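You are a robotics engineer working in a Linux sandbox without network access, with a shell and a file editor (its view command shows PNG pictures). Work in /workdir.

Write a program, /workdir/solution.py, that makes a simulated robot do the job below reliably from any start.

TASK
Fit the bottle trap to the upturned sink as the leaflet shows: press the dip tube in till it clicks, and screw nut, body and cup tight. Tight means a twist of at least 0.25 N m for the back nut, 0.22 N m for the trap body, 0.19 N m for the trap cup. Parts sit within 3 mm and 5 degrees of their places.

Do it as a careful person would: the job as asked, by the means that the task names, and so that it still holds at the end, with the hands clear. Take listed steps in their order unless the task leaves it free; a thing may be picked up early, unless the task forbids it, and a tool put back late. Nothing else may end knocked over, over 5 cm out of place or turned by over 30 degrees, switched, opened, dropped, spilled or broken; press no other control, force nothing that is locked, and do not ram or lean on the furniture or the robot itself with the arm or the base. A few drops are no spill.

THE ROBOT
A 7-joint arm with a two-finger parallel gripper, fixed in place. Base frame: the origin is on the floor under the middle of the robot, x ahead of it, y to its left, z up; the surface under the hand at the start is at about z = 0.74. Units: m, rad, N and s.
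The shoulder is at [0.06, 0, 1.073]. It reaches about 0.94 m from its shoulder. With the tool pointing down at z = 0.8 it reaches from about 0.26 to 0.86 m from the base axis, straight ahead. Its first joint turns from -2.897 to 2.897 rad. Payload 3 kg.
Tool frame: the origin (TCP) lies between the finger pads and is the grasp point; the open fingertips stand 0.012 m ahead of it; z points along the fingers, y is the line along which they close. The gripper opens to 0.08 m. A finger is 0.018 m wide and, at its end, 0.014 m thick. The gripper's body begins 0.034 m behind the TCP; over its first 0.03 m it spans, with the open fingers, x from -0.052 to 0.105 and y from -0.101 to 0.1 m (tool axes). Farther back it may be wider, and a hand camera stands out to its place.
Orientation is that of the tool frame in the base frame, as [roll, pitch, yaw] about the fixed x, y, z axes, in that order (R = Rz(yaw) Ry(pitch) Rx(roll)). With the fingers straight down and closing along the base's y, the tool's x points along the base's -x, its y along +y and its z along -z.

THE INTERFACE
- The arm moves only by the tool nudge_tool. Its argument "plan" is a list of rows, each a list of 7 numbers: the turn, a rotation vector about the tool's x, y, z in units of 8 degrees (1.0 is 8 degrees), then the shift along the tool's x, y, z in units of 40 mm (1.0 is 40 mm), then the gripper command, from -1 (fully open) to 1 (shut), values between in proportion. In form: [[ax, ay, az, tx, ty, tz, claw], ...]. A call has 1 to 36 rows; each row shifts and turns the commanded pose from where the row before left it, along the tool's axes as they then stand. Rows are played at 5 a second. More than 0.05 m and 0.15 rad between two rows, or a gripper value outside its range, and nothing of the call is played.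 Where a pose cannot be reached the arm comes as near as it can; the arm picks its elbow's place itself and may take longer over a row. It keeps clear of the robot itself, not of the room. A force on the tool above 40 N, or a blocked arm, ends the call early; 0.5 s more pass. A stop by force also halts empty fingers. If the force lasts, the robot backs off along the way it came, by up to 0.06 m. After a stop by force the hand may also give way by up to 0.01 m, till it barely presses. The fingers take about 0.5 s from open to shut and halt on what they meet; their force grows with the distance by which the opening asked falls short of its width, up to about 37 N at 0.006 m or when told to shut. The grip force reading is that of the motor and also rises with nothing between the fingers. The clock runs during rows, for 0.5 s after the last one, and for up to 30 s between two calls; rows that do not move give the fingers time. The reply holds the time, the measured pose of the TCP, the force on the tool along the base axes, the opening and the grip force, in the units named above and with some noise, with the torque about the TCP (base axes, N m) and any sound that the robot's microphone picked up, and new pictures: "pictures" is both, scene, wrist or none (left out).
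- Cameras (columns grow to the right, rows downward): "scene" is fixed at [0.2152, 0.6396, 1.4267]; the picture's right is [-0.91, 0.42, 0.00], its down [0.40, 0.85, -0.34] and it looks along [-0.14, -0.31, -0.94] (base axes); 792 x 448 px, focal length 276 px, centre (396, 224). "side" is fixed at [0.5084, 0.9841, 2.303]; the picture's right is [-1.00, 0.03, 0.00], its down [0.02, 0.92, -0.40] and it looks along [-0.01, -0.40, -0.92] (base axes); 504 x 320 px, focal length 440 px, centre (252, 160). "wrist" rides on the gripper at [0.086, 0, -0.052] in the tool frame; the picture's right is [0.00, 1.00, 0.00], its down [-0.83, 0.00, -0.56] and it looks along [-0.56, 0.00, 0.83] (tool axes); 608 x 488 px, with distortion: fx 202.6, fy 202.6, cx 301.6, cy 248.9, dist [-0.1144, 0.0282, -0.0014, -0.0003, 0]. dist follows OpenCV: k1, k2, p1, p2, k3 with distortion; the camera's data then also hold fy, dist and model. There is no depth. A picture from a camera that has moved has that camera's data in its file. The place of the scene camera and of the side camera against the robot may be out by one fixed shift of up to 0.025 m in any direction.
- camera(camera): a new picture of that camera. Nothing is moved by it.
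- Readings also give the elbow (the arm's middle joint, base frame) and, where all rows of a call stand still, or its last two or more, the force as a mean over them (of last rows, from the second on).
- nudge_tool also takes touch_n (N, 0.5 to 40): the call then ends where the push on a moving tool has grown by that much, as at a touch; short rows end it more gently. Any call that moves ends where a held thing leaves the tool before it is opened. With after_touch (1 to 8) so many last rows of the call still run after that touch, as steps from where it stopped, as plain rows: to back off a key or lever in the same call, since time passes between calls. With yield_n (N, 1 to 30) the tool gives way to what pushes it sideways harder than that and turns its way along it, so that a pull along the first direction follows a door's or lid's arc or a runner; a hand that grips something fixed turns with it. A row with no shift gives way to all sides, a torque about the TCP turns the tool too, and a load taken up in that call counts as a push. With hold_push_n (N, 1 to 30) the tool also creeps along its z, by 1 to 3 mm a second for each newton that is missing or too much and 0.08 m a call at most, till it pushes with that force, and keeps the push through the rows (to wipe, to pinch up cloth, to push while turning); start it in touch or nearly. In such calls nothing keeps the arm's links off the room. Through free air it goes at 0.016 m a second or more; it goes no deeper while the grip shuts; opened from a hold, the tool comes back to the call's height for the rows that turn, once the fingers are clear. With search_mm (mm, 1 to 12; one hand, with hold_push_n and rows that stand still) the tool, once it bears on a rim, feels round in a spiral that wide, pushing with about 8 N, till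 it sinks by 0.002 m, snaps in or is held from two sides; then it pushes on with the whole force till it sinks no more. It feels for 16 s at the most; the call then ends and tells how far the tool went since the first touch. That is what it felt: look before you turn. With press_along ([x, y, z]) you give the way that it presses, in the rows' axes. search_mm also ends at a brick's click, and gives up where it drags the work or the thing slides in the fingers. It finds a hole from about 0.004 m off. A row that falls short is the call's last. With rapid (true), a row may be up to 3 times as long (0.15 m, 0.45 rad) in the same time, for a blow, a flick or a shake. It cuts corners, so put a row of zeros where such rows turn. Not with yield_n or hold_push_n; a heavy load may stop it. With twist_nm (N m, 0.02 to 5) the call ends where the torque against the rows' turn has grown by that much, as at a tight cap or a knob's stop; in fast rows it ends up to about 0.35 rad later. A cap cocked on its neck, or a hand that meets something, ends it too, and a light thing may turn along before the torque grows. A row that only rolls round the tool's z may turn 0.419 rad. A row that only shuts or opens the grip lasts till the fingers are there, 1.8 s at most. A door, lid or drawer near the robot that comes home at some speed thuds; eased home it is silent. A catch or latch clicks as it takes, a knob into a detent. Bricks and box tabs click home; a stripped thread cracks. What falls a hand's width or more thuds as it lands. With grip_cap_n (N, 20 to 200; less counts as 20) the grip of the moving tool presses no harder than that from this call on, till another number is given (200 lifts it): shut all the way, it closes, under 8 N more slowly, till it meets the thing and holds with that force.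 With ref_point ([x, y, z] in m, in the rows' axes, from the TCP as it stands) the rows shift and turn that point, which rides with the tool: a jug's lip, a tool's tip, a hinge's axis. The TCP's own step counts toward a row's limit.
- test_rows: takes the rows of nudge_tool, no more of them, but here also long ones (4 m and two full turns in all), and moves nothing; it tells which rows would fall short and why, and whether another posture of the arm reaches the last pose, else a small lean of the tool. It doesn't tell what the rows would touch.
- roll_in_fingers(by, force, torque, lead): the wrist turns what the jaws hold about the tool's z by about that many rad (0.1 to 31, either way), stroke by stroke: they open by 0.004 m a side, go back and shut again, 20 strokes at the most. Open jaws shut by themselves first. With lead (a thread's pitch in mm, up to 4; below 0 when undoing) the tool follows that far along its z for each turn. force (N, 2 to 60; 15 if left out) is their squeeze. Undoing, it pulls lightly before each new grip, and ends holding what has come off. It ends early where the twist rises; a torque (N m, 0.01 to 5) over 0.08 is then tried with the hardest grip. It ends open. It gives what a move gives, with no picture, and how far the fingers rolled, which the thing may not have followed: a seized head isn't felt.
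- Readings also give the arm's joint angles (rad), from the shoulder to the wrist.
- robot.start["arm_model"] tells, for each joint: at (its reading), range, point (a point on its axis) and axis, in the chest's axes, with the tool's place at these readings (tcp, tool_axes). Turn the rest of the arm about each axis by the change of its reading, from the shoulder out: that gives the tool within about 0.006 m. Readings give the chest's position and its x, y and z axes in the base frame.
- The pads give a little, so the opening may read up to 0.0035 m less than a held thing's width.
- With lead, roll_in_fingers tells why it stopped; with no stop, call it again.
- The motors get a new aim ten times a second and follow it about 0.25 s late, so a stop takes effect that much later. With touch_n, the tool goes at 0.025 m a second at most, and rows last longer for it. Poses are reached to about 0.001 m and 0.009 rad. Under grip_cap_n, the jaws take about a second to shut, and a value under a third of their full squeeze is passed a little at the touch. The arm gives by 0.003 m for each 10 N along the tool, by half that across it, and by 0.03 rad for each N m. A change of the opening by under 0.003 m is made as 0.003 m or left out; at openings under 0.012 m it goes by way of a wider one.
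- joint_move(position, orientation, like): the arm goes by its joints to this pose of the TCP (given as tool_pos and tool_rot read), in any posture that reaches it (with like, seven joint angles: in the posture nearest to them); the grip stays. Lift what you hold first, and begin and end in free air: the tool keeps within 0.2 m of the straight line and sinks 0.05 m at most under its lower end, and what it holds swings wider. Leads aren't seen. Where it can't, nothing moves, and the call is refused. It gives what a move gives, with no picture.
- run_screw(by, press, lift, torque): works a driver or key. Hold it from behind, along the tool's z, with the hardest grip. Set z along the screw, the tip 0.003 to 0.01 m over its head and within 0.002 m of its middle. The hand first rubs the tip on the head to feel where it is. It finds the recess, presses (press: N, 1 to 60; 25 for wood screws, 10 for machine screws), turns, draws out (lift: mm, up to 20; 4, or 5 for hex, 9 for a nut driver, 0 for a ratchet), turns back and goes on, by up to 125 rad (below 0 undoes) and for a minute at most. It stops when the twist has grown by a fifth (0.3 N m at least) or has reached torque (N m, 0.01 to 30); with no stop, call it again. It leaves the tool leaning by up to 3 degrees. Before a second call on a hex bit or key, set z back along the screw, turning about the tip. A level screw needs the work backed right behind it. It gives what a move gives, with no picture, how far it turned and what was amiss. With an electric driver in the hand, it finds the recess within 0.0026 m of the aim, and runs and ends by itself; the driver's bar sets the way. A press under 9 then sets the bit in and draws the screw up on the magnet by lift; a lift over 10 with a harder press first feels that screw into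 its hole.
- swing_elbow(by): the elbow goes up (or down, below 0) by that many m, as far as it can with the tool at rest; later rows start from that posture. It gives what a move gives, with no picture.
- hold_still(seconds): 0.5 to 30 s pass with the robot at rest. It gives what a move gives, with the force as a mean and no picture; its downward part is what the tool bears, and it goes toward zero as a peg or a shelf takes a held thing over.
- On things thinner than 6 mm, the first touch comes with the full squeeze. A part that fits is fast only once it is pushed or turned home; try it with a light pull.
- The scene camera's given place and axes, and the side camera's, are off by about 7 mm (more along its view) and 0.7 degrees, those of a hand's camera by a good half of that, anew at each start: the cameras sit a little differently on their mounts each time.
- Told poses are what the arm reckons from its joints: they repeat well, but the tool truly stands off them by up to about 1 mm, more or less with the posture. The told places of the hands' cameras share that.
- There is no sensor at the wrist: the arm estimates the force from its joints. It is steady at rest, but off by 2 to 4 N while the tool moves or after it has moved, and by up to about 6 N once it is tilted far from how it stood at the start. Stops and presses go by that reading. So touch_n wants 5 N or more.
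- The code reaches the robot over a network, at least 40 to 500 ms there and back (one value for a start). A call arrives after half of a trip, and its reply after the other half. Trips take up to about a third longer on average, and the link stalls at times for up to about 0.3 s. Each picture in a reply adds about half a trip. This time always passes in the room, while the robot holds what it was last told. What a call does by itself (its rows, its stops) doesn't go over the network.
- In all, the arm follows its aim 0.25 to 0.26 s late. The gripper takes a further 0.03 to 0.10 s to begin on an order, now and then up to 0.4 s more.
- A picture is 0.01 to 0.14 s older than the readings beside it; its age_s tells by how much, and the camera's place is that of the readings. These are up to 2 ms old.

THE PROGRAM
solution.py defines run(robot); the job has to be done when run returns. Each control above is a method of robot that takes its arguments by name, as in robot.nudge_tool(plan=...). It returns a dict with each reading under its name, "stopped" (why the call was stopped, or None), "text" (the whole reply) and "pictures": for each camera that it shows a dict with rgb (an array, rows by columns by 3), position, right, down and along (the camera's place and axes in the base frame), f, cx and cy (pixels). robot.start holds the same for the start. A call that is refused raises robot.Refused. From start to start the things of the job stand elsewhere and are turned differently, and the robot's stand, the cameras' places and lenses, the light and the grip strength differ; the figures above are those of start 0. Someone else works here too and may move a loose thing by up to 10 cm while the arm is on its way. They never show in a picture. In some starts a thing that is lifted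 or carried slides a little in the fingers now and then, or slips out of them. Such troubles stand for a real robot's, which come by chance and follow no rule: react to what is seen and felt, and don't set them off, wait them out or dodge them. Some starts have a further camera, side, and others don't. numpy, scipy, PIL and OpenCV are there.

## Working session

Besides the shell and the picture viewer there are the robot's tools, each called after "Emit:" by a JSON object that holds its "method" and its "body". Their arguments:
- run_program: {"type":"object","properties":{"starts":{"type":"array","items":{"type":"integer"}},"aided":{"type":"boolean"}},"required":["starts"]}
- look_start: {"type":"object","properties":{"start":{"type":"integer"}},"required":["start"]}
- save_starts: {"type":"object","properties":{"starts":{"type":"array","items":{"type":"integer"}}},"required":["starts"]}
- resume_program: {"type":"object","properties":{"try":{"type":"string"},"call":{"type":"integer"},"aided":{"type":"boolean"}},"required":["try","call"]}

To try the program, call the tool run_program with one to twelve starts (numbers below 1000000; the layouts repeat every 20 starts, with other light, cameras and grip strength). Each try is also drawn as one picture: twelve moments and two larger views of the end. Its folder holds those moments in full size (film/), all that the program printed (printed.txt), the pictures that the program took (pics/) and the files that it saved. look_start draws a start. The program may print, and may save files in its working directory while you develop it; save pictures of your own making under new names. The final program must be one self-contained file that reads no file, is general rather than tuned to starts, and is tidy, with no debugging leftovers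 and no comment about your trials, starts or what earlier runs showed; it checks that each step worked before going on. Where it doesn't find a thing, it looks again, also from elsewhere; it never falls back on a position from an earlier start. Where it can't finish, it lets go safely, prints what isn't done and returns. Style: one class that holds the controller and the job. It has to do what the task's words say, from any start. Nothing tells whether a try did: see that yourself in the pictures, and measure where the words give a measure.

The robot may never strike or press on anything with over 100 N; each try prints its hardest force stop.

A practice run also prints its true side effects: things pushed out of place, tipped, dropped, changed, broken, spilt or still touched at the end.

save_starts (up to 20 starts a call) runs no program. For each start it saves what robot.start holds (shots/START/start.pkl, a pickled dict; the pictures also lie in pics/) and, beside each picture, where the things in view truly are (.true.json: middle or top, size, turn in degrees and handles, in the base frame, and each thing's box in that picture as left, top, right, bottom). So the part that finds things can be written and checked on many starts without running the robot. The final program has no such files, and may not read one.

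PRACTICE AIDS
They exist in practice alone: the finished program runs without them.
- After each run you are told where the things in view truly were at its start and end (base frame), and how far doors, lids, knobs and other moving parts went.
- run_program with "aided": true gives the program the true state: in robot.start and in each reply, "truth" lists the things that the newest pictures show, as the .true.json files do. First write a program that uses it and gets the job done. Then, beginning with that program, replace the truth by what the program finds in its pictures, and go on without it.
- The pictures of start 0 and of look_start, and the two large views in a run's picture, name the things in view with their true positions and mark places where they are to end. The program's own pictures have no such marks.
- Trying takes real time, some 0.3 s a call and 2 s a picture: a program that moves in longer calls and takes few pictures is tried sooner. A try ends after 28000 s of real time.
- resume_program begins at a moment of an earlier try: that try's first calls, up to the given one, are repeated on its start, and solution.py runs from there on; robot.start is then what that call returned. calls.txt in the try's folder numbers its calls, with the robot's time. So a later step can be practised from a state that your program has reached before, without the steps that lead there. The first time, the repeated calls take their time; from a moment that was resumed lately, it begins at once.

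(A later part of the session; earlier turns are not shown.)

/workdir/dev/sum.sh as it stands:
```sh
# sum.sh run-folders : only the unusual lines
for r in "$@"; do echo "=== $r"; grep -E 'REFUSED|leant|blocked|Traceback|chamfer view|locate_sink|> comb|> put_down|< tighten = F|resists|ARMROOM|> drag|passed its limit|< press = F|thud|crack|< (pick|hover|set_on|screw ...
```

Emit:
{"method": "run_program", "body": {"starts": [32,33,38,39,34,35,21,27], "aided": true}}

```text
start 32: the program ran to its end; ended at 951 s after 459 calls; force stops 0; side effects: none; picture: runs/049_start32/film.png
truly, at the start (base frame, m): upturned steel sink middle [0.491, 0.37, 0.807], turned -50.0 degrees; rubber seal middle [0.326, 0.587, 0.762], turned -47.0 degrees; plastic washer middle [0.251, 0.668, 0.762], turned -47.0 degrees; stepped gasket middle [0.251, 0.565, 0.757], turned -8.0 degrees; back nut middle [0.394, 0.684, 0.759], turned 178.0 degrees; trap body middle [0.666, 0.174, 0.777], turned 34.0 degrees; dip tube middle [0.858, 0.29, 0.752], turned -114.0 degrees; trap cup middle [0.774, 0.094, 0.778], turned -13.0 degrees; parts board middle [0.277, 0.617, 0.75], turned -47.0 degrees; leaflet middle [0.729, 0.573, 0.873], turned -46.0 degrees
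truly, at the end (base frame, m): upturned steel sink middle [0.492, 0.372, 0.807], turned -47.0 degrees; rubber seal middle [0.492, 0.372, 0.83], turned -126.0 degrees; back nut middle [0.492, 0.372, 0.844], turned -45.0 degrees; trap body middle [0.49, 0.358, 0.909], turned -100.0 degrees; trap cup middle [0.492, 0.372, 0.969], turned -132.0 degrees
seal: fitted
washer: fitted
nut: fitted
gasket: stopped in row 1: the held thing left the tool; the commanded pose is now the measured one
gasket: fitted
body: fitted
tube: fitted
cup: fitted
calls 459 pics 92 clock 950.6 real 1353

start 33: the program ran to its end; ended at 871 s after 409 calls; force stops 0; side effects: none; picture: runs/049_start33/film.png
truly, at the start (base frame, m): upturned steel sink middle [0.441, 0.226, 0.807], turned -72.0 degrees; rubber seal middle [0.265, 0.466, 0.762], turned -38.0 degrees; plastic washer middle [0.179, 0.534, 0.762], turned -38.0 degrees; stepped gasket middle [0.155, 0.464, 0.757], turned 29.0 degrees; back nut middle [0.346, 0.503, 0.759], turned 29.0 degrees; trap body middle [0.7, 0.087, 0.777], turned -141.0 degrees; dip tube middle [0.61, 0.051, 0.765], turned -96.0 degrees; trap cup middle [0.855, 0.025, 0.778], turned -68.0 degrees; parts board middle [0.213, 0.488, 0.75], turned -38.0 degrees; leaflet middle [0.675, 0.516, 0.873], turned -40.0 degrees
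truly, at the end (base frame, m): upturned steel sink middle [0.442, 0.227, 0.807], turned -73.0 degrees; rubber seal middle [0.442, 0.227, 0.83], turned -159.0 degrees; plastic washer middle [0.442, 0.227, 0.835], turned -54.0 degrees; stepped gasket middle [0.442, 0.227, 0.873], turned 50.0 degrees; back nut middle [0.442, 0.227, 0.844], turned -160.0 degrees; trap body middle [0.44, 0.214, 0.909], turned -100.0 degrees; dip tube middle [0.442, 0.227, 0.936], turned -27.0 degrees; trap cup middle [0.442, 0.227, 0.969], turned 134.0 degrees
seal: fitted
washer: fitted
nut: fitted
gasket: fitted
body: stopped in row 4: the held thing left the tool; the commanded pose is now the measured one
body: fitted
tube: fitted
cup: fitted
calls 409 pics 85 clock 870.9 real 1237

start 38: the program ran to its end; ended at 1363 s after 594 calls; force stops 0; side effects: none; picture: runs/049_start38/film.png
truly, at the start (base frame, m): upturned steel sink middle [0.367, 0.391, 0.807], turned -38.0 degrees; rubber seal middle [0.197, 0.584, 0.762], turned -45.0 degrees; plastic washer middle [0.119, 0.662, 0.762], turned -45.0 degrees; stepped gasket middle [0.052, 0.608, 0.757], turned 111.0 degrees; back nut middle [0.129, 0.535, 0.759], turned -166.0 degrees; trap body middle [0.467, 0.129, 0.776], turned -178.0 degrees; dip tube middle [0.646, 0.264, 0.765], turned 22.0 degrees; trap cup middle [0.618, 0.169, 0.778], turned -9.0 degrees; parts board middle [0.148, 0.612, 0.75], turned -45.0 degrees
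truly, at the end (base frame, m): upturned steel sink middle [0.366, 0.392, 0.807], turned -37.0 degrees; plastic washer middle [0.365, 0.392, 0.835], turned -27.0 degrees; back nut middle [0.366, 0.392, 0.844], turned -22.0 degrees; trap body middle [0.364, 0.379, 0.909], turned -100.0 degrees; trap cup middle [0.366, 0.392, 0.969], turned -129.0 degrees
seal: fitted
washer: fitted
nut: the nut is not where it was
nut: fitted
gasket: the held thing left the tool; the commanded pose is now the measured one
gasket: stopped in row 1: the held thing left the tool; the commanded pose is now the measured one
gasket: the held thing left the tool; the commanded pose is now the measured one
gasket: fitted
body: stopped in row 2: the held thing left the tool; the commanded pose is now the measured one
body: the fingers do not sit well on the body
body: fitted
tube: stopped in row 5: the held thing left the tool; the commanded pose is now the measured one
tube: fitted
cup: fitted
calls 594 pics 121 clock 1362.4 real 1812

start 39: the program ran to its end; ended at 1200 s after 507 calls; force stops 0; side effects: none; picture: runs/049_start39/film.png
truly, at the start (base frame, m): upturned steel sink middle [0.48, 0.354, 0.807], turned -42.0 degrees; rubber seal middle [0.285, 0.509, 0.762], turned -53.0 degrees; plastic washer middle [0.22, 0.597, 0.762], turned -53.0 degrees; stepped gasket middle [0.331, 0.634, 0.757], turned 119.0 degrees; back nut middle [0.249, 0.418, 0.759], turned 170.0 degrees; trap body middle [0.614, 0.239, 0.77], turned 56.0 degrees; dip tube middle [0.676, 0.182, 0.764], turned -171.0 degrees; trap cup middle [0.834, 0.074, 0.778], turned 0.0 degrees; parts board middle [0.241, 0.544, 0.75], turned -53.0 degrees; leaflet middle [0.699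, 0.518, 0.873], turned -47.0 degrees
truly, at the end (base frame, m): upturned steel sink middle [0.48, 0.355, 0.807], turned -40.0 degrees; rubber seal middle [0.479, 0.356, 0.83], turned -139.0 degrees; back nut middle [0.48, 0.355, 0.844], turned -106.0 degrees; trap body middle [0.466, 0.355, 0.909], turned -179.0 degrees; dip tube middle [0.48, 0.355, 0.936], turned 84.0 degrees; trap cup middle [0.958, 0.18, 0.769], turned -57.0 degrees; parts board middle [0.699, 0.107, 0.761], turned -48.0 degrees
seal: fitted
washer: fitted
nut: fitted
gasket: fitted
body: fitted
tube: stopped in row 5: the held thing left the tool; the commanded pose is now the measured one
tube: fitted
cup: stopped in row 5: the held thing left the tool; the commanded pose is now the measured one
cup: the cup cannot be reached where it lies
cup: the cup cannot be reached where it lies
cup: the cup cannot be reached where it lies
cup: the cup cannot be reached where it lies
cup: the cup cannot be reached where it lies
cup: the cup cannot be reached where it lies
cup: the cup cannot be reached where it lies
cup: the cup cannot be reached where it lies
cup: the cup cannot be reached where it lies
Stopped: the cup could not be fitted. Not done: cup.
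calls 507 pics 117 clock 1199.6 real 1637

start 34: the program ran to its end; ended at 1033 s after 447 calls; force stops 0; side effects: none; picture: runs/049_start34/film.png
truly, at the start (base frame, m): upturned steel sink middle [0.46, -0.121, 0.807], turned -85.0 degrees; rubber seal middle [0.497, 0.153, 0.762], turned -88.0 degrees; plastic washer middle [0.493, 0.263, 0.762], turned -88.0 degrees; stepped gasket middle [0.416, 0.218, 0.757], turned -123.0 degrees; back nut middle [0.621, 0.18, 0.759], turned 76.0 degrees; trap body middle [0.504, -0.321, 0.774], turned -152.0 degrees; dip tube middle [0.63, -0.519, 0.752], turned 5.0 degrees; trap cup middle [0.571, -0.444, 0.778], turned 83.0 degrees; parts board middle [0.48, 0.207, 0.75], turned -88.0 degrees
truly, at the end (base frame, m): upturned steel sink middle [0.461, -0.122, 0.807], turned -84.0 degrees; rubber seal middle [0.46, -0.122, 0.83], turned 173.0 degrees; plastic washer middle [0.46, -0.121, 0.835], turned -87.0 degrees; back nut middle [0.461, -0.122, 0.844], turned -161.0 degrees; trap body middle [0.448, -0.126, 0.909], turned -160.0 degrees; dip tube middle [0.461, -0.122, 0.936], turned -120.0 degrees; trap cup middle [0.461, -0.122, 0.969], turned -82.0 degrees
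seal: fitted
washer: fitted
nut: fitted
gasket: fitted
body: fitted
tube: fitted
cup: fitted
calls 447 pics 88 clock 1032.5 real 1461

start 35: the program ran to its end; ended at 880 s after 416 calls; force stops 0; side effects: none; picture: runs/049_start35/film.png
truly, at the start (base frame, m): upturned steel sink middle [0.467, -0.064, 0.807], turned -86.0 degrees; rubber seal middle [0.462, 0.198, 0.762], turned -91.0 degrees; plastic washer middle [0.464, 0.308, 0.762], turned -91.0 degrees; stepped gasket middle [0.564, 0.241, 0.757], turned 30.0 degrees; back nut middle [0.508, 0.392, 0.756], turned -24.0 degrees; trap body middle [0.544, -0.331, 0.777], turned -162.0 degrees; dip tube middle [0.525, -0.492, 0.764], turned 78.0 degrees; trap cup middle [0.449, -0.364, 0.778], turned -120.0 degrees; parts board middle [0.482, -0.367, 0.761], turned -92.0 degrees
truly, at the end (base frame, m): upturned steel sink middle [0.468, -0.064, 0.807], turned -86.0 degrees; rubber seal middle [0.469, -0.064, 0.83], turned 162.0 degrees; plastic washer middle [0.468, -0.064, 0.835], turned -92.0 degrees; back nut middle [0.468, -0.064, 0.844], turned 40.0 degrees; trap body middle [0.458, -0.073, 0.909], turned -140.0 degrees; trap cup middle [0.468, -0.064, 0.969], turned 100.0 degrees
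seal: fitted
washer: fitted
nut: fitted
gasket: fitted
body: fitted
tube: fitted
cup: fitted
calls 416 pics 84 clock 880.0 real 1280

start 21: the program ran to its end; ended at 841 s after 400 calls; force stops 0; side effects: none; picture: runs/049_start21/film.png
truly, at the start (base frame, m): upturned steel sink middle [0.382, 0.369, 0.807], turned 142.0 degrees; rubber seal middle [0.246, 0.601, 0.762], turned -46.0 degrees; plastic washer middle [0.17, 0.681, 0.762], turned -46.0 degrees; stepped gasket middle [0.12, 0.592, 0.757], turned -108.0 degrees; back nut middle [0.168, 0.794, 0.756], turned 81.0 degrees; trap body middle [0.844, 0.218, 0.771], turned 3.0 degrees; dip tube middle [0.575, 0.177, 0.765], turned 63.0 degrees; trap cup middle [0.695, 0.176, 0.778], turned 64.0 degrees; parts board middle [0.197, 0.631, 0.75], turned -46.0 degrees; leaflet middle [0.622, 0.621, 0.873], turned -43.0 degrees
truly, at the end (base frame, m): upturned steel sink middle [0.382, 0.37, 0.807], turned 143.0 degrees; rubber seal middle [0.382, 0.369, 0.83], turned 54.0 degrees; plastic washer middle [0.382, 0.369, 0.835], turned -27.0 degrees; back nut middle [0.382, 0.37, 0.844], turned 124.0 degrees; trap body middle [0.384, 0.356, 0.909], turned -80.0 degrees; trap cup middle [0.382, 0.37, 0.969], turned -54.0 degrees
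seal: fitted
washer: fitted
nut: fitted
gasket: fitted
body: fitted
tube: fitted
cup: fitted
calls 400 pics 79 clock 841.5 real 1241

start 27: the program ran to its end; ended at 1076 s after 461 calls; force stops 0; side effects: none; picture: runs/049_start27/film.png
truly, at the start (base frame, m): upturned steel sink middle [0.298, 0.383, 0.807], turned -46.0 degrees; rubber seal middle [0.165, 0.65, 0.762], turned -49.0 degrees; plastic washer middle [0.093, 0.734, 0.762], turned -49.0 degrees; stepped gasket middle [0.154, 0.834, 0.757], turned -139.0 degrees; back nut middle [0.26, 0.758, 0.755], turned 59.0 degrees; trap body middle [0.537, 0.299, 0.777], turned -77.0 degrees; dip tube middle [0.774, 0.214, 0.764], turned -161.0 degrees; trap cup middle [0.687, 0.189, 0.778], turned -137.0 degrees; leaflet middle [0.592, 0.642, 0.873], turned -40.0 degrees
truly, at the end (base frame, m): upturned steel sink middle [0.297, 0.383, 0.807], turned -45.0 degrees; rubber seal middle [0.298, 0.383, 0.83], turned -128.0 degrees; plastic washer middle [0.297, 0.382, 0.835], turned -30.0 degrees; back nut middle [0.297, 0.383, 0.844], turned -29.0 degrees; trap body middle [0.3, 0.369, 0.909], turned -80.0 degrees; trap cup middle [0.297, 0.383, 0.969], turned 105.0 degrees
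seal: fitted
washer: fitted
nut: fitted
gasket: fitted
body: fitted
tube: fitted
cup: fitted
calls 461 pics 88 clock 1075.7 real 1464
```

```bash
cd /workdir; sh dev/sum.sh runs/049_*; for s in 32 38; do echo == $s; grep -n -B4 -A1 'left the tool' runs/049_start$s/log.txt | grep -E '\. (nudge|joint)' | sed 's/ q [-0-9. ]*/ /' | cut -c1-170; done
```

```text
=== runs/049_start21
[222 461s]      > put_down
[317 662s]        < chamfer view = 1.545  (0s)
lowers: 133.500 x1, 98.000 x1, 103.000 x1, 132.000 x1, 127.000 x1, 149.000 x1, 209.500 x1,
=== runs/049_start27
[240 553s]      > put_down
[341 797s]        < chamfer view = 0.296  (0s)
[341 797s]      > put_down
[366 848s]        < chamfer view = 1.307  (0s)
lowers: 133.500 x1, 98.000 x1, 103.000 x1, 132.000 x1, 127.000 x1, 149.000 x1, 209.500 x1,
=== runs/049_start32
[160 349s]      < pick = RAISED RuntimeError('stopped in row 1: the held thing left the tool; the commanded pose is now the measured one')  (9s)
[220 448s]      > put_down
[312 661s]      > put_down
[338 707s]        < chamfer view = 0.036  (0s)
[338 707s]      > put_down
[363 752s]        < chamfer view = 1.079  (0s)
lowers: 133.500 x1, 98.000 x1, 103.000 x1, 132.000 x1, 127.000 x1, 149.000 x1, 209.500 x1,
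=== runs/049_start33
[202 417s]        . nudge 11 {'touch_n': 8} p [677.3 137.6 787.5] e [ 0.3  0.1 -0.7] F [ 0.2 -1.7 -2.1] tz 0.07 op 61.2 q 0.34 0.71 -0.04 1.82 -0.70 0.76 -1.46 ARMROOM 9 
[203 418s]        . nudge 5 {'touch_n': 8} p [677.2 135.3 784.4] e [-0.3 -0.4 -0.2] F [-1.  -0.7  0. ] tz 0.11 op 61.2 q 0.33 0.71 -0.04 1.82 -0.70 0.75 -1.45 ARMROOM 6  
[204 420s]        . nudge 1  p [678.  135.9 784.8] e [0.5 0.2 0.2] F [-1.2 -2.  -0.3] tz 0.06 op 44.6 q 0.33 0.72 -0.04 1.81 -0.69 0.76 -1.46 ARMROOM 7  
[205 421s]      < pick = RAISED RuntimeError('stopped in row 4: the held thing left the tool; the commanded pose is now the measured one')  (15s)
[222 473s]        . joint 0  p [703.1 108.  812. ] e [ 0.   0.2 -0.4] F [ 0.6 -2.5  0.3] tz 0.18 op 59.8 q 0.30 0.64 -0.16 1.96 -1.17 0.28 -1.08 ARMROOM 11  
[223 474s]        . nudge 1 {'pictures': 'wrist'} p [702.9 107.9 811.9] e [-0.2  0.1 -0.5] F [ 0.6 -2.6  0.5] tz 0.16 op 59.8 q 0.30 0.64 -0.16 1.96 -1.17 0.28 -1.08 ARMR
[224 477s]        . nudge 11 {'touch_n': 8} p [717.9  99.8 785. ] e [-0.3  0.3 -0.3] F [ 0.4 -2.8  1.1] tz 0.02 op 59.8 q 0.29 0.73 -0.17 1.88 -1.18 0.26 -1.07 ARMROOM 11
[225 478s]        . nudge 4 {'touch_n': 8} p [719.6  98.  782.5] e [-0.4 -0.5  0.6] F [-0.4 -2.4  0.1] tz 0.07 op 59.8 q 0.28 0.74 -0.18 1.87 -1.18 0.26 -1.07 ARMROOM 11 
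[226 480s]        . nudge 1  p [720.   98.4 782.3] e [-0.  -0.1  0.4] F [ 0.5 -1.1 -0.7] tz 0.05 op 45.4 q 0.28 0.74 -0.17 1.87 -1.18 0.26 -1.07 ARMROOM 11  
[227 481s]        . nudge 6  p [720.   98.6 822. ] e [-0.1  0.1  0.1] F [ 0.3 -2.8  0.6] tz -0.02 op 45.4 q 0.25 0.64 -0.13 1.92 -1.11 0.30 -1.16 ARMROOM 11  
[228 482s]        . nudge 1 {'pictures': 'wrist'} p [720.   98.6 821.7] e [-0.1  0.1 -0.2] F [ 0.2 -2.8  0.5] tz 0.00 op 45.4 q 0.25 0.64 -0.13 1.92 -1.11 0.30 -1.16 ARMR
[228 482s]      > put_down
[324 684s]        < chamfer view = 1.128  (0s)
lowers: 133.500 x1, 98.000 x1, 103.000 x1, 132.000 x1, 127.000 x1, 149.000 x1, 209.500 x1,
=== runs/049_start34
[207 475s]      > put_down
[229 519s]      > put_down
[230 521s]        REFUSED joint_move it found no way there; nothing moved
[320 757s]      > put_down
[343 802s]        REFUSED joint_move it found no way there; nothing moved
[347 809s]        < chamfer view = 1.269  (0s)
lowers: 133.500 x1, 98.000 x1, 103.000 x1, 132.000 x1, 127.000 x1, 149.000 x1, 209.500 x3,
=== runs/049_start35
[198 418s]        . nudge 11 {'touch_n': 8} p [ 540.2 -276.3  785.5] e [-0.2 -0.4  0.3] F [-0.2  1.4 -1.1] tz -0.02 op 61.2 q -0.43 0.52 -0.13 2.20 -1.54 0.29 -0.93 ARMRO
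[199 419s]        . nudge 4 {'touch_n': 8} p [ 540.5 -277.9  781.6] e [-0.6 -0.  -0.2] F [ 0.6  2.  -1.5] tz -0.13 op 61.2 q -0.43 0.54 -0.13 2.19 -1.55 0.28 -0.92 ARMROO
[200 421s]        . nudge 1  p [ 540.3 -277.9  781.5] e [-0.8 -0.  -0.3] F [ 1.   2.  -1.6] tz -0.11 op 44.8 q -0.42 0.54 -0.13 2.19 -1.56 0.29 -0.91 ARMROOM 11  
[202 423s]      > put_down
[304 646s]        < chamfer view = 0.177  (0s)
[304 646s]      > put_down
[327 690s]        < chamfer view = 1.425  (1s)
lowers: 133.500 x1, 98.000 x1, 103.000 x1, 132.000 x1, 127.000 x1, 149.000 x1, 209.500 x1,
=== runs/049_start38
[89 199s]      < pick = RAISED RuntimeError('the nut is not where it was')  (6s)
[210 483s]        . joint 0  p [162.6 571.  888.5] e [0. 0. 0.] F [0.7 1.1 0. ] tz -0.17 op 0.0 q 1.49 0.35 -0.10 2.11 0.07 0.68 0.79  heard: thud | stopped: the held thi
[210 483s]      < hover = RAISED RuntimeError('the held thing left the tool; the commanded pose is now the measured one')  (4s)
[210 483s]    < set_on = RAISED RuntimeError('the held thing left the tool; the commanded pose is now the measured one')  (4s)
[234 537s]      > put_down
[238 546s]      < put_down = RAISED RuntimeError('stopped in row 1: the held thing left the tool; the commanded pose is now the measured one')  (11s)
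[256 588s]      > put_down
[258 592s]      < put_down = RAISED RuntimeError('the held thing left the tool; the commanded pose is now the measured one')  (4s)
[282 643s]      > put_down
[349 783s]      > put_down
[373 833s]      < hover = RAISED RuntimeError('stopped in row 2: the held thing left the tool; the commanded pose is now the measured one')  (3s)
[373 833s]    < set_on = RAISED RuntimeError('stopped in row 2: the held thing left the tool; the commanded pose is now the measured one')  (3s)
[414 937s]    < screw = RAISED RuntimeError('the fingers do not sit well on the body')  (129s)
[476 1087s]      < pick = RAISED RuntimeError('stopped in row 5: the held thing left the tool; the commanded pose is now the measured one')  (11s)
[495 1127s]        < chamfer view = 1.353  (0s)
lowers: 133.500 x1, 98.000 x1, 103.000 x8, 132.000 x1, 127.000 x1, 149.000 x1, 209.500 x1,
=== runs/049_start39
[208 462s]      > put_down
[326 736s]        < chamfer view = 1.419  (0s)
[327 739s]        . nudge 8  p [ 772.4  247.4 1009.4] e [0. 0. 0.] F [ 0.4  0.1 -0.2] tz -0.05 op 0.0 q 0.23 0.67 0.15 1.27 -0.12 1.12 -3.05  heard: thud | stopped in row
[327 739s]      < hover = RAISED RuntimeError('stopped in row 5: the held thing left the tool; the commanded pose is now the measured one')  (3s)
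[327 739s]    < set_on = RAISED RuntimeError('stopped in row 5: the held thing left the tool; the commanded pose is now the measured one')  (3s)
[351 814s]      > put_down
[378 864s]        < chamfer view = 0.202  (0s)
[378 864s]      > put_down
[402 912s]        < chamfer view = 1.382  (0s)
[441 1001s]      < hover = RAISED RuntimeError('stopped in row 5: the held thing left the tool; the commanded pose is now the measured one')  (3s)
[441 1001s]    < set_on = RAISED RuntimeError('stopped in row 5: the held thing left the tool; the commanded pose is now the measured one')  (3s)
[455 1026s]      > drag cup
[461 1046s]      > drag cup
[467 1065s]      > drag cup
[473 1086s]      > drag cup
[479 1106s]      > drag cup
[485 1126s]      > drag cup
[491 1144s]      > drag cup
[497 1164s]      > drag cup
[503 1184s]      > drag cup
lowers: 133.500 x1, 98.000 x1, 103.000 x1, 132.000 x1, 127.000 x1, 149.000 x1,
== 32
290-[156 342s]        . joint 0  p [251.4 565.2 804.6] e [0.5 0.  0.6] F [-1.1  0.4 -0.2] tz 0.01 op 56.3 
291-[157 343s]        . nudge 1 {'pictures': 'wrist'} p [251.3 565.3 804.7] e [0.4 0.1 0.7] F [-1.1  0.3 -0.3] tz 0.01 op 56.3 
292-[158 346s]        . nudge 11 {'touch_n': 8} p [251.  565.  771.8] e [ 0.3 -0.1 -0.2] F [-0.4  1.6 -0.1] tz -0.03 op 56.3 
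293-[159 347s]        . nudge 4 {'touch_n': 8} p [251.1 564.9 768.1] e [ 0.4 -0.2  0.1] F [-0.7  1.6  0. ] tz 0.07 op 56.3 
294:[160 349s]        . nudge 1  p [250.8 565.  769.1] e [0. 0. 0.] F [-0.9  1.3  0.2] tz 0.06 op 29.4 stopped in row 1: the held thing left the tool; the commanded pose 
== 38
365-[209 481s]        . nudge 2  p [ 51.5 607.7 870.5] e [ 0.1 -0.4 -0.3] F [ 0.1  0.2 -1.8] tz -0.29 op 18.9 
366:[210 483s]        . joint 0  p [162.6 571.  888.5] e [0. 0. 0.] F [0.7 1.1 0. ] tz -0.17 op 0.0 heard: thud | stopped: the held thing left the tool; the commanded pos
413-[235 539s]        . nudge 1  p [105.8 576.7 842.8] e [ 0.  -0.4 -0.6] F [ 1.5 -2.4  0.9] tz 0.20 op 15.2 
414-[236 544s]        . joint 0  p [100.1 546.8 843.7] e [0.4 0.2 0.4] F [ 1.  -0.4 -0.5] tz -0.26 op 15.2 
415-[237 546s]        . joint 0  p [100.1 546.9 813.4] e [0.4 0.3 0.1] F [-0.2 -0.3 -1.3] tz -0.24 op 15.2 
416:[238 546s]        . nudge 1 {'pictures': 'wrist'} p [100.1 546.8 813.5] e [0. 0. 0.] F [-0.1 -0.4 -1.2] tz -0.23 op 0.0 stopped in row 1: the held thing left the tool
453-[257 590s]        . nudge 1  p [ 81.9 589.3 843.3] e [ 0.2 -0.4 -0.1] F [ 0.6 -1.2  0.8] tz -0.11 op 14.4 
454:[258 592s]        . joint 0  p [-43.5 595.  823.3] e [0. 0. 0.] F [0.5 1.1 0.7] tz -0.19 op 0.0 stopped: the held thing left the tool; the commanded pose is now the m
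658:[373 833s]        . nudge 2  p [633.6  15.3 950. ] e [0. 0. 0.] F [ 1.  -0.3 -1.6] tz -0.24 op 0.0 stopped in row 2: the held thing left the tool; the commanded pose 
827-[472 1079s]        . nudge 1 {'pictures': 'wrist'} p [639.  315.4 801.2] e [0.1 0.2 0.1] F [1.3 1.2 0.6] tz -0.08 op 42.5 
828-[473 1082s]        . nudge 11 {'touch_n': 8} p [637.2 302.3 770.8] e [ 0.1 -0.6 -0.3] F [0.5 0.1 1.9] tz 0.01 op 42.5 
829-[474 1084s]        . nudge 4 {'touch_n': 8} p [636.9 301.2 767.4] e [ 0.1 -0.4 -0. ] F [0.7 0.3 1.6] tz 0.01 op 42.5 
830-[475 1085s]        . nudge 1  p [637.  301.3 767.6] e [ 0.2 -0.3  0.2] F [0.7 0.4 1.6] tz 0.01 op 24.4 
831:[476 1087s]        . nudge 6  p [637.  301.4 799.7] e [0. 0. 0.] F [ 0.2 -0.2 -0.5] tz -0.13 op 0.0 stopped in row 5: the held thing left the tool; the commanded pose
```

```bash
cd /workdir; awk -F'[][ ]' '$2>=432 && $2<=456' runs/049_start39/log.txt | cut -c1-210 | grep -v '< match'; awk -F'[][ ]' '$2>=322 && $2<=328' runs/049_start39/log.txt | cut -c1-210 | grep -v '< match'
```

```text
[432 983s]        . nudge 1  p [828.8  68.2 908.2] e [ 0.4  0.1 -0.1] F [-0.9  1.3  0. ] tz -0.11 op 70.6 q 0.07 0.85 0.01 1.22 0.07 1.00 -0.75   
[433 986s]        . joint 0  p [835.1  74.  854.8] e [-0.4  0.1 -0.2] F [-0.1  0.  -0.8] tz -0.13 op 70.6 q 0.15 1.02 -0.09 1.03 0.09 1.09 1.11   
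[434 988s]        . joint 0  p [835.2  73.3 824.7] e [-0.3 -0.6 -0.3] F [-0.3  1.3  0.5] tz -0.02 op 70.6 q 0.14 1.07 -0.09 1.02 0.09 1.05 1.11   
[435 988s]        . nudge 1 {'pictures': 'wrist'} p [835.3  73.4 824.9] e [-0.2 -0.5 -0.1] F [-0.2  1.3  0.6] tz -0.02 op 70.6 q 0.14 1.07 -0.09 1.02 0.09 1.05 1.11   
[436 992s]        . nudge 11 {'touch_n': 8} p [835.1  73.4 793.4] e [-0.3  0.3  0.4] F [ 0.9 -1.6  1.1] tz -0.29 op 70.6 q 0.14 1.13 -0.08 0.99 0.09 1.02 1.11   
[437 993s]        . nudge 4 {'touch_n': 8} p [835.5  73.3 789.2] e [0.1 0.2 0.2] F [0.4 0.6 0.6] tz -0.08 op 70.6 q 0.14 1.15 -0.08 0.98 0.09 1.02 1.11   
[438 995s]        . nudge 1  p [835.5  73.2 789.2] e [0.1 0.1 0.2] F [ 0.4 -0.3  0.7] tz 0.03 op 55.0 q 0.14 1.14 -0.08 0.99 0.09 1.02 1.11   
[439 997s]        . nudge 6  p [835.4  72.8 828.7] e [ 0.  -0.3 -0.3] F [-0.6 -0.2 -1.1] tz -0.03 op 55.0 q 0.14 1.07 -0.09 1.02 0.09 1.06 1.11   
[440 998s]        . nudge 1 {'pictures': 'wrist'} p [835.5  72.8 828.9] e [ 0.1 -0.3 -0.1] F [-0.4 -0.3 -1. ] tz -0.03 op 55.0 q 0.14 1.07 -0.09 1.02 0.09 1.06 1.11   
[440 998s]        < check_load view = None cup at [835.6  72.7 818.3] tilt 0.2 err [ 0.6 -0.3  0.3] true tilt 0 load [-0.2  0.  37.1] axis [   0.    0. -100.] (0s)
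[440 998s]      < pick = None  (13s)
[440 998s]    < fetch = None  (21s)
[440 998s]    > set_on cup
[440 998s]      > hover cup
[441 1001s]        . nudge 9  p [806.7  70.3 943.5] e [0. 0. 0.] F [ 0.7  0.9 -1.4] tz -0.11 op 0.0 q 0.16 0.78 -0.10 1.24 0.08 1.13 1.11  stopped in row 5: the held thing left the tool; the commanded pose is n
[441 1001s]      < hover = RAISED RuntimeError('stopped in row 5: the held thing left the tool; the commanded pose is now the measured one')  (3s)
[441 1001s]    < set_on = RAISED RuntimeError('stopped in row 5: the held thing left the tool; the commanded pose is now the measured one')  (3s)
[441 1001s]    > let_go
[442 1002s]      . nudge 1  p [806.8  70.4 943.4] e [ 0.1  0.1 -0.1] F [ 1.2 -1.1 -1.5] tz -0.08 op 68.6 q 0.16 0.78 -0.10 1.23 0.08 1.13 1.11   
[443 1004s]      . nudge 6  p [806.6  70.6 984. ] e [-0.1  0.3  0.5] F [-0.1 -0.9 -0.8] tz -0.38 op 68.6 q 0.16 0.74 -0.11 1.19 0.07 1.21 1.11   
[443 1004s]    < let_go = None  (2s)
[443 1004s]    > fetch cup
[443 1004s]      > locate cup
[443 1004s]        > look_closely cup [806.8  70.1 778.6]
[444 1006s]          . joint 0  p [799.7  74.6 907.4] e [ 0.1  0.  -0.1] F [ 0.7 -1.1  0.8] tz -0.04 op 68.6 q 0.16 0.74 -0.06 1.42 -0.03 0.91 0.75   
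[445 1006s]          . nudge 1 {'pictures': 'wrist'} p [799.6  74.5 907.2] e [ 0.  -0.1 -0.3] F [ 0.7 -1.2  0.8] tz -0.04 op 68.6 q 0.16 0.74 -0.06 1.42 -0.03 0.91 0.75   
[446 1010s]          . joint 0  p [801.   63.4 907.7] e [-0.2 -0.4  0.2] F [ 0.6 -0.8  0.3] tz -0.23 op 68.6 q 0.06 0.74 0.02 1.41 0.07 0.91 -0.75   
[447 1010s]          . nudge 1 {'pictures': 'wrist'} p [800.9  63.5 907.7] e [-0.3 -0.3  0.2] F [ 0.7 -0.7  0.2] tz -0.22 op 68.6 q 0.06 0.74 0.02 1.41 0.07 0.91 -0.75   
[447 1010s]        < look_closely = [0.124,[849.9 112.1 775.3]]  (7s)
[448 1013s]        . joint 0  p [781.1  43.4 971.7] e [-0.  -0.1 -0.4] F [ 0.7  0.4 -1.2] tz -0.17 op 68.6 q 0.07 0.64 -0.01 1.40 0.01 1.10 -0.73   
[449 1014s]        . nudge 1 {'pictures': 'wrist'} p [781.3  43.3 971.9] e [ 0.2 -0.2 -0.2] F [ 1.3 -0.4 -1.6] tz -0.18 op 68.6 q 0.07 0.64 -0.01 1.40 0.01 1.10 -0.73   
[450 1017s]        . joint 0  p [775.9  90.9 971.7] e [-0.3  0.  -0.4] F [-0.2 -1.3  0.3] tz -0.12 op 68.6 q 0.16 0.63 -0.04 1.41 0.03 1.10 0.72   
[451 1018s]        . nudge 1 {'pictures': 'wrist'} p [775.9  90.8 971.7] e [-0.3 -0.1 -0.4] F [-0.3 -1.4  0.3] tz -0.11 op 68.6 q 0.16 0.64 -0.04 1.41 0.03 1.10 0.72   
[451 1018s]        > look_closely cup [970.7 190.3 770.8]
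[452 1021s]          . joint 0  p [914.  202.5 886.3] e [-0.1 -0.3  0.1] F [3.2 0.9 1.4] tz -0.12 op 68.6 q 0.31 1.21 -0.12 0.76 -0.20 0.75 0.65   
[453 1022s]          . nudge 1 {'pictures': 'wrist'} p [914.  202.5 886.6] e [-0.1 -0.3  0.4] F [3.5 0.8 1.4] tz -0.12 op 68.6 q 0.31 1.21 -0.11 0.76 -0.20 0.75 0.65   
[454 1025s]          . joint 0  p [924.1 156.4 885.9] e [ 0.5 -0.1 -0.3] F [ 1.2 -0.1  0.8] tz 0.02 op 68.6 q 0.11 1.20 0.10 0.78 0.21 0.73 -0.62   
[455 1026s]          . nudge 1 {'pictures': 'wrist'} p [924.1 156.5 886.1] e [ 0.5 -0.  -0.1] F [ 1.2 -0.1  0.8] tz 0.01 op 68.6 q 0.11 1.20 0.10 0.78 0.21 0.73 -0.62   
[455 1026s]        < look_closely = [0.621,[978.3 195.8 770. ]]  (7s)
[455 1026s]      < locate = None cup at [957.2 179.8 768.6] tilt 93.3 err [-0.8 -0.2 -0.4] true tilt 93 (20s)
[455 1026s]      < plan_grasp cup = None  (0s)
[455 1026s]      < plan_grasp cup = None  (3s)
[455 1026s]      < plan_grasp cup = None  (1s)
[455 1026s]      < plan_grasp cup = None  (0s)
[455 1026s]      > drag cup
[455 1026s]      < drag = RAISED RuntimeError('the cup cannot be reached where it lies')  (5s)
[455 1026s]    < fetch = RAISED RuntimeError('the cup cannot be reached where it lies')  (29s)
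[455 1026s]    > let_go
[456 1038s]      . nudge 1  p [924.1 156.6 886. ] e [ 0.5  0.1 -0.2] F [ 1.4 -0.2  0.8] tz 0.02 op 79.7 q 0.11 1.20 0.10 0.78 0.21 0.73 -0.62   
[322 725s]        . nudge 1  p [683.1 140.3 770.4] e [0.4 0.  0.4] F [ 1.3  0.3 -0.4] tz -0.08 op 23.0 q 0.05 0.76 0.10 1.78 0.64 0.72 1.02   
[323 727s]        . nudge 6  p [682.5 140.7 809.9] e [-0.2  0.3 -0.1] F [-1.   1.4  0.1] tz -0.13 op 23.0 q 0.06 0.68 0.09 1.81 0.62 0.77 1.06   
[324 728s]        . nudge 1 {'pictures': 'wrist'} p [682.6 140.6 809.7] e [-0.1  0.2 -0.3] F [-1.1  1.4  0. ] tz -0.14 op 23.0 q 0.06 0.68 0.09 1.81 0.62 0.77 1.06   
[324 728s]        < check_load view = None tube at [675.9 182.2 803.8] tilt 90.0 err [-0.1  0.2  0.8] true tilt 90 load [78.5 -0.6 46.6] axis [-89.1   1.2 -45.4] (0s)
[324 728s]      < pick = None  (15s)
[324 728s]      > measure_chamfer
[325 735s]        . joint 0  p [773.1 247.1 889.8] e [ 0.  -0.1  0.3] F [0.  0.3 0.5] tz 0.01 op 23.0 q 0.22 0.81 0.15 1.36 -0.15 0.90 -3.03   
[326 736s]        . nudge 1 {'pictures': 'wrist'} p [773.  247.2 889.7] e [-0.1  0.   0.2] F [0.1 0.  0.6] tz 0.01 op 23.0 q 0.22 0.81 0.15 1.36 -0.15 0.90 -3.02   
[326 736s]        < check_load view = None tube at [808.3 257.9 868.6] tilt 68.1 err [ 0.3 -0.1  0.6] true tilt 68 load [78.5 -0.8 46.6] axis [-89.1   1.6 -45.4] (0s)
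[326 736s]        < chamfer view = 1.419  (0s)
[326 736s]      < measure_chamfer = 1.419  (13s)
[326 736s]    < fetch = None  (37s)
[326 736s]    > set_on tube
[326 736s]      > hover tube
[327 739s]        . nudge 8  p [ 772.4  247.4 1009.4] e [0. 0. 0.] F [ 0.4  0.1 -0.2] tz -0.05 op 0.0 q 0.23 0.67 0.15 1.27 -0.12 1.12 -3.05  heard: thud | stopped in row 5: the held thing left the tool; the co
[327 739s]      < hover = RAISED RuntimeError('stopped in row 5: the held thing left the tool; the commanded pose is now the measured one')  (3s)
[327 739s]    < set_on = RAISED RuntimeError('stopped in row 5: the held thing left the tool; the commanded pose is now the measured one')  (3s)
[327 739s]    > let_go
[328 740s]      . nudge 1  p [ 772.5  247.5 1009.9] e [0.1 0.1 0.5] F [ 0.6 -0.2  0.4] tz -0.10 op 40.0 q 0.23 0.67 0.15 1.27 -0.12 1.12 -3.05   
```

View /workdir/runs/049_start39/film.png

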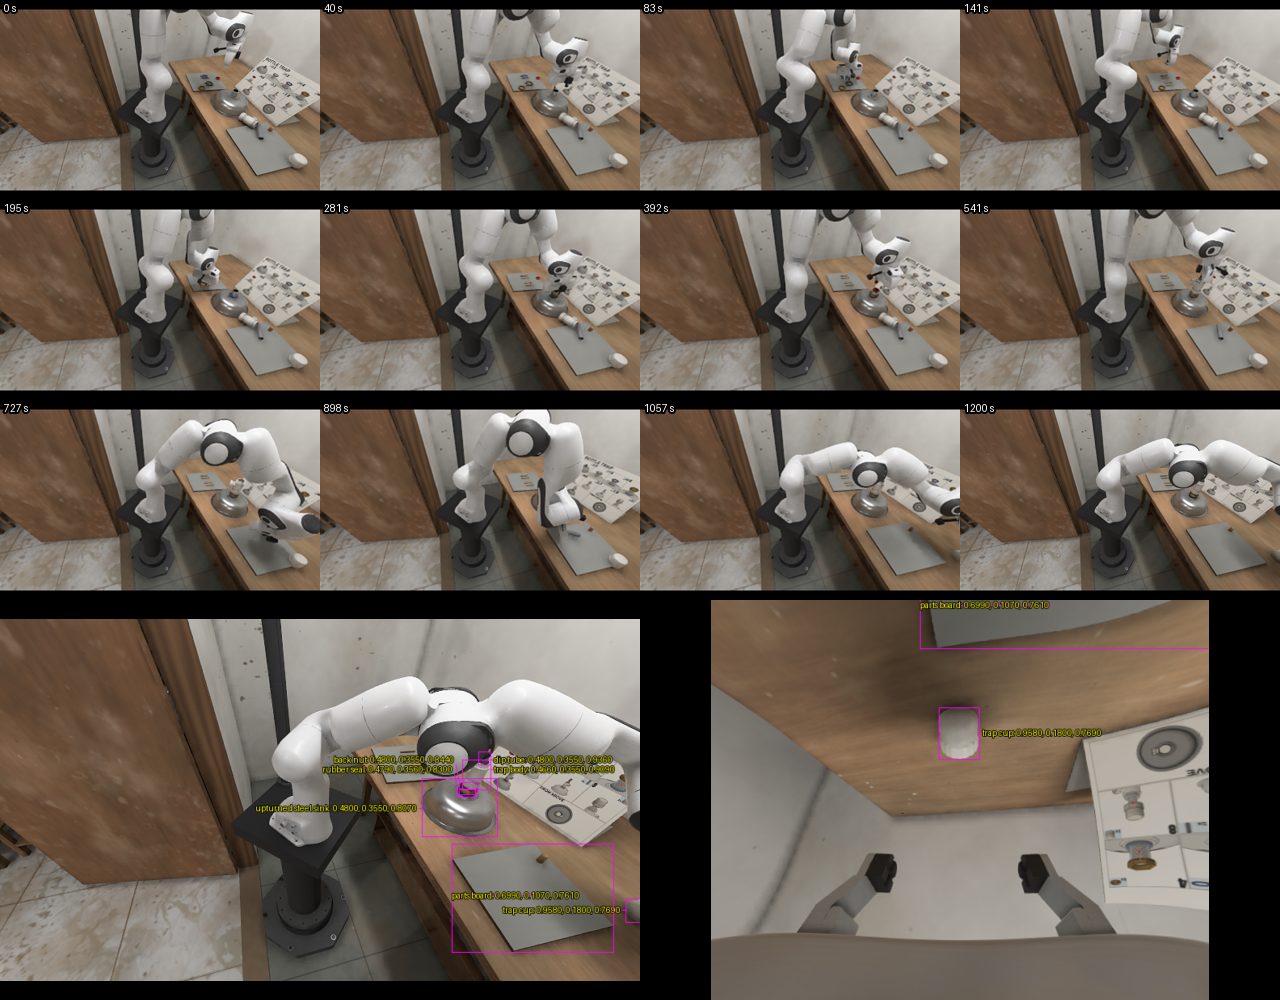

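```bash
cd /workdir; awk -F'[][ ]' '$2>=210 && $2<=300' runs/049_start38/log.txt | grep -v '\] *\. ' | grep -E 'pick|locate =|check_load|put_down|plan_grasp gasket = p' | cut -c1-190; echo; awk -F'[][ ]' '$2>=105 && $2<=150' runs/049_start38/log.txt | grep -E 'lower|check_load|track_stack|hover'| cut -c1-170 | head -30; echo; awk -F'[][ ]' '$2>=395 && $2<=432' runs/049_start38/log.txt | sed 's/ q [-0-9. ]*/ /' | cut -c1-170 | grep -v '< match'
```

```text
[224 510s]      < locate = None gasket at [109.9 578.4 757.5] tilt 180.0 err [-0.1 -0.6  0.5] true tilt 180 (20s)
[224 510s]      < plan_grasp gasket = plan(cost 3.9 slant 130 h -8 op 56 skew 0)  (9s)
[224 510s]      > pick gasket plan(cost 3.9 slant 130 h -8 op 56 skew 0)
[234 537s]        < check_load view = None gasket at [111.3 578.6 799.6] tilt 179.8 err [ 0.3 -0.4  2.6] true tilt 179 load [-3.5  0.  10.3] axis [-76.6  -0.2  64.3] (0s)
[234 537s]      < pick = None  (20s)
[234 537s]      > put_down
[238 546s]      < put_down = RAISED RuntimeError('stopped in row 1: the held thing left the tool; the commanded pose is now the measured one')  (11s)
[246 564s]      < locate = None gasket at [ 85.6 588.1 757.5] tilt 180.0 err [-0.4  0.1  0.5] true tilt 180 (10s)
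[246 564s]      < plan_grasp gasket = plan(cost 3.9 slant 130 h -8 op 49 skew 0)  (8s)
[246 564s]      > pick gasket plan(cost 3.9 slant 130 h -8 op 49 skew 0)
[256 588s]        < check_load view = None gasket at [ 86.7 587.4 799. ] tilt 179.6 err [-0.3  0.4  2. ] true tilt 179 load [-3.6 -0.1 10.2] axis [-76.6   0.5  64.3] (0s)
[256 588s]      < pick = None  (19s)
[256 588s]      > put_down
[258 592s]      < put_down = RAISED RuntimeError('the held thing left the tool; the commanded pose is now the measured one')  (4s)
[272 619s]      < locate = None gasket at [-31.5 652.5 745.5] tilt 180.0 err [-118.5   65.5  -51.5] true tilt 179 (20s)
[272 619s]      < plan_grasp gasket = plan(cost 4.7 slant 130 h -8 op 49 skew 0)  (3s)
[272 619s]      > pick gasket plan(cost 4.7 slant 130 h -8 op 49 skew 0)
[282 643s]        < check_load view = None gasket at [-31.  651.8 787.6] tilt 179.8 err [ 0.  -0.2  2.6] true tilt 180 load [-3.3  0.   9.7] axis [-76.6  -0.2  64.3] (0s)
[282 643s]      < pick = None  (22s)
[282 643s]      > put_down
[286 651s]        < check_load view = None gasket at [ 41.7 612.8 806. ] tilt 98.1 err [ 0.7 -2.2 -0. ] true tilt 98 load [-3.3  0.   9.8] axis [-76.6  -0.5  64.3] (0s)
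[291 659s]      < put_down = None  (20s)
[295 668s]      < locate = None gasket at [ 50.2 592.7 757.5] tilt 0.0 err [0.2 0.7 0.5] true tilt 0 (9s)
[295 668s]      < plan_grasp gasket = plan(cost 1.1 slant 0 h 16 op 56 skew 0)  (2s)
[295 668s]      > pick gasket plan(cost 1.1 slant 0 h 16 op 56 skew 0)

[111 247s]        < check_load view = None nut at [130.  494.9 798.9] tilt 0.0 err [-0.  -0.1 -0.1] true tilt 0 load [ 0.   0.  18.7] axis [   0.    0. -100.] (0s)
[111 247s]      > hover nut
[114 256s]        < check_load view = None nut at [369.9 391.9 911. ] tilt 0.2 err [2.9 0.9 3. ] true tilt 0 load [ 3.1  0.  18.8] axis [   0.   -0. -100.] (0s)
[114 256s]        < track_stack [view] = True sink at [366.8 391.1 807. ] tilt 0.0 err [-0.2  0.1 -0. ] true tilt 0 axis [366.8 391.1 740. ] (0s)
[116 259s]        < check_load view = None nut at [366.6 391.4 890.1] tilt 0.2 err [3.6 1.4 3.1] true tilt 0 load [ 3.1  0.  18.8] axis [  -0.    0. -100.] (0s)
[116 259s]        < track_stack [view] = True sink at [366.8 391.2 807. ] tilt 0.0 err [-0.2  0.2 -0. ] true tilt 0 axis [366.8 391.2 740. ] (0s)
[116 259s]      < hover = arr  (15s)
[118 263s]      < lower 103.000 = 136.605  (2s)
[121 268s]      < lower 103.000 = 136.505  (2s)
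[124 272s]      < lower 103.000 = 136.605  (2s)
[127 276s]      < lower 103.000 = 136.405  (2s)
[130 280s]      < lower 103.000 = 136.605  (2s)
[133 285s]      < lower 103.000 = 136.505  (2s)
[136 289s]      < lower 103.000 = 136.205  (3s)
[139 299s]      < lower 103.000 = 108.605  (10s)

[395 880s]      . nudge 7 {'hold_push_n': 4} p [366.6 391.  974.4] e [-0.1 -0.   0. ] F [-0.1 -0.6  2.9] tz -0.15 op 44.0 
[396 882s]      . nudge 7 {'hold_push_n': 8} p [366.6 391.  974.4] e [-0.1 -0.   0. ] F [-0.8 -1.5  7. ] tz -0.15 op 44.0 
[397 892s]      . nudge 34 {'hold_push_n': 14, 'twist_nm': 0.38} p [366.3 391.2 971.2] e [-0.3  0.2  0. ] F [-3.7 -6.2 13.1] tz -0.12 op 44.0 
[398 895s]      . nudge 7 {'hold_push_n': 2} p [366.3 391.2 971.2] e [-0.3  0.2  0. ] F [-0.9 -2.6  2.3] tz -0.11 op 44.0 
[398 895s]      > regrip body
[399 896s]        . nudge 1  p [366.4 391.3 970.4] e [-0.2  0.3 -0.8] F [ 0.7  0.1 -0.1] tz -0.12 op 63.3 
[400 899s]        . nudge 11  p [366.5 390.9 970.7] e [-0.1 -0.1 -0.5] F [0.7 1.  0.2] tz -0.20 op 63.3 
[401 900s]        . nudge 3  p [366.4 390.7 963.4] e [ 0.2 -0.1 -0.8] F [0.  0.7 0.7] tz -0.04 op 63.3 
[402 902s]        . nudge 1  p [366.4 391.2 963.7] e [ 0.2  0.4 -0.5] F [0.8 0.3 0.3] tz -0.05 op 45.5 
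[402 902s]      < regrip = None  (7s)
[403 911s]      . nudge 35 {'hold_push_n': 14, 'twist_nm': 0.38} p [365.6 391.5 961.3] e [-0.6  0.7  0. ] F [-3.9 -1.3 12.8] tz -0.03 op 45.5 
[404 913s]      . nudge 7 {'hold_push_n': 2} p [365.6 391.4 961.3] e [-0.6  0.6  0. ] F [-1.7  2.6  0.3] tz -0.05 op 45.5 
[404 913s]      > regrip body
[405 914s]        . nudge 1  p [366.3 390.5 960.3] e [ 0.1 -0.3 -1. ] F [-0.5  0.7 -0.1] tz -0.06 op 63.3 
[406 917s]        . nudge 11  p [366.2 390.6 960.5] e [ 0.  -0.2 -0.8] F [ 0.2  0.  -0.8] tz -0.07 op 63.3 
[407 918s]        . nudge 1  p [366.2 390.4 961.7] e [ 0.  -0.4 -0.1] F [ 0.3 -0.1 -0.8] tz -0.07 op 63.3 
[408 920s]        . nudge 1  p [365.8 391.  961.5] e [-0.4  0.2 -0.3] F [-1.6  2.5 -0.7] tz -0.02 op 45.5 
[408 920s]      < regrip = None  (8s)
[409 928s]      . nudge 35 {'hold_push_n': 14, 'twist_nm': 0.38} p [366.  391.3 960.1] e [-0.2  0.5  0. ] F [-1.9 -0.4 13.9] tz 0.01 op 45.5 
[410 930s]      . nudge 7 {'hold_push_n': 2} p [366.  391.2 960.1] e [-0.2  0.4  0. ] F [-0.1  2.1  4. ] tz -0.01 op 45.5 
[410 930s]      > regrip body
[411 931s]        . nudge 1  p [366.4 390.2 958.7] e [ 0.2 -0.6 -1.4] F [ 2.2 -0.1  1.3] tz 0.02 op 63.6 
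[412 934s]        . nudge 11  p [366.4 390.6 958.9] e [ 0.2 -0.2 -1.2] F [ 0.9 -0.4 -0.5] tz -0.10 op 63.6 
[413 936s]        . nudge 1  p [366.4 391.  959.2] e [ 0.2  0.2 -1.2] F [ 0.7 -0.4 -0.5] tz -0.09 op 63.6 
[414 937s]        . nudge 1  p [366.2 391.3 959.2] e [ 0.   0.5 -1.2] F [ 0.5 -0.4 -0.6] tz -0.01 op 54.4 
[414 937s]      < regrip = RAISED RuntimeError('the fingers do not sit well on the body')  (8s)
[414 937s]    < screw = RAISED RuntimeError('the fingers do not sit well on the body')  (129s)
[414 937s]    > let_go
[415 938s]      . nudge 1  p [366.8 390.4 959.3] e [ 0.6 -0.4 -1.1] F [ 0.6 -0.2 -0.5] tz -0.05 op 68.4 
[416 941s]      . nudge 6  p [366.1 390.8 999.4] e [-0.1  0.  -1. ] F [-0.5  0.6 -0.1] tz -0.16 op 68.4 
[416 941s]    < let_go = None  (3s)
[416 941s]    > inspect body
[416 941s]      > seen_on_stack body
[417 944s]        . joint 0  p [ 364.2  386.5 1039.7] e [ 0.6  0.4 -0.2] F [ 0.2 -0.7  0.3] tz -0.10 op 68.4 
[418 945s]        . nudge 1 {'pictures': 'wrist'} p [ 364.2  386.4 1039.5] e [ 0.6  0.3 -0.4] F [ 0.2 -0.8  0.3] tz -0.10 op 68.4 
[419 949s]        . joint 0  p [ 361.2  392.  1039.9] e [ 0.1 -0.5  0. ] F [ 0.5 -0.5  0. ] tz -0.07 op 68.4 
[420 950s]        . nudge 1 {'pictures': 'wrist'} p [ 361.1  392.  1039.9] e [ 0.  -0.5  0. ] F [ 0.4 -0.6 -0.1] tz -0.07 op 68.4 
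[420 950s]        < track_stack [view,view] = True sink at [366.1 391.6 807. ] tilt 0.0 err [ 0.1  0.6 -0. ] true tilt 0 axis [366.1 391.6 740. ] (0s)
[420 950s]      < seen_on_stack = True body at [366.7 377.9 913.6] tilt 0.4 err [-1.3  0.9 -0.4] true tilt 0 sink at [366.1 391.6 807. ] tilt 0.0 err [ 0.1  0.6 -0. ] tru
[420 950s]    < inspect = False  (10s)
[420 950s]    > screw body
[420 950s]      > regrip body
[420 950s]        > stand_over 231.552 0.064 3.419
[421 954s]          . nudge 1  p [ 361.1  392.  1039.9] e [ 0.  -0.5  0. ] F [ 0.4 -0.6  0. ] tz -0.07 op 63.6 
[422 960s]          . joint 0  p [ 366.   391.5 1014. ] e [-0.1 -0.1  0.4] F [ 0.3 -0.4  0.6] tz -0.12 op 63.6 
[423 961s]          . joint 0  p [366.  391.5 983. ] e [-0.1 -0.1 -0.6] F [ 0.7 -0.1  1.1] tz -0.28 op 63.6 
[424 962s]          . nudge 1 {'pictures': 'wrist'} p [365.9 391.5 983.4] e [-0.2 -0.1 -0.2] F [ 0.6 -0.3  1.2] tz -0.28 op 63.6 
[424 962s]          < track_stack [view] = True sink at [366.1 391.2 807. ] tilt 0.0 err [ 0.1  0.2 -0. ] true tilt 0 axis [366.1 391.2 740. ] (0s)
[425 963s]          . nudge 1  p [365.9 391.6 983.3] e [-0.2  0.4 -0.3] F [ 0.6 -0.2  1.2] tz -0.28 op 63.6 
[425 963s]        < stand_over = None  (8s)
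[426 964s]        . nudge 1  p [365.9 391.5 983.3] e [-0.2  0.3 -0.3] F [ 0.6 -0.2  1.3] tz -0.29 op 63.6 
[427 967s]        . nudge 7 {'touch_n': 8} p [366.3 391.1 962.7] e [ 0.2 -0.1 -0.4] F [0.5 0.3 0.8] tz -0.05 op 63.6 
[428 968s]        . nudge 1  p [366.3 391.  962.7] e [ 0.2 -0.2 -0.4] F [0.5 0.5 0.9] tz -0.04 op 44.4 
[428 968s]      < regrip = None  (12s)
[429 970s]      . nudge 7 {'hold_push_n': 4} p [366.3 391.  962.7] e [ 0.2 -0.2  0. ] F [0.2 0.  3.5] tz -0.05 op 44.4 
[430 972s]      . nudge 7 {'hold_push_n': 8} p [366.3 391.1 962.7] e [ 0.2 -0.1  0. ] F [-1.1 -1.8 10.1] tz -0.05 op 44.4 
[431 980s]      . nudge 35 {'hold_push_n': 14, 'twist_nm': 0.38} p [365.7 391.6 961.3] e [-0.4  0.4  0. ] F [-1.4 -3.7 13.2] tz -0.05 op 44.4 
[432 983s]      . nudge 7 {'hold_push_n': 2} p [365.7 391.5 961.3] e [-0.4  0.3  0. ] F [ 0.7 -0.9  2.6] tz -0.02 op 44.4 
[432 983s]      > regrip body
```

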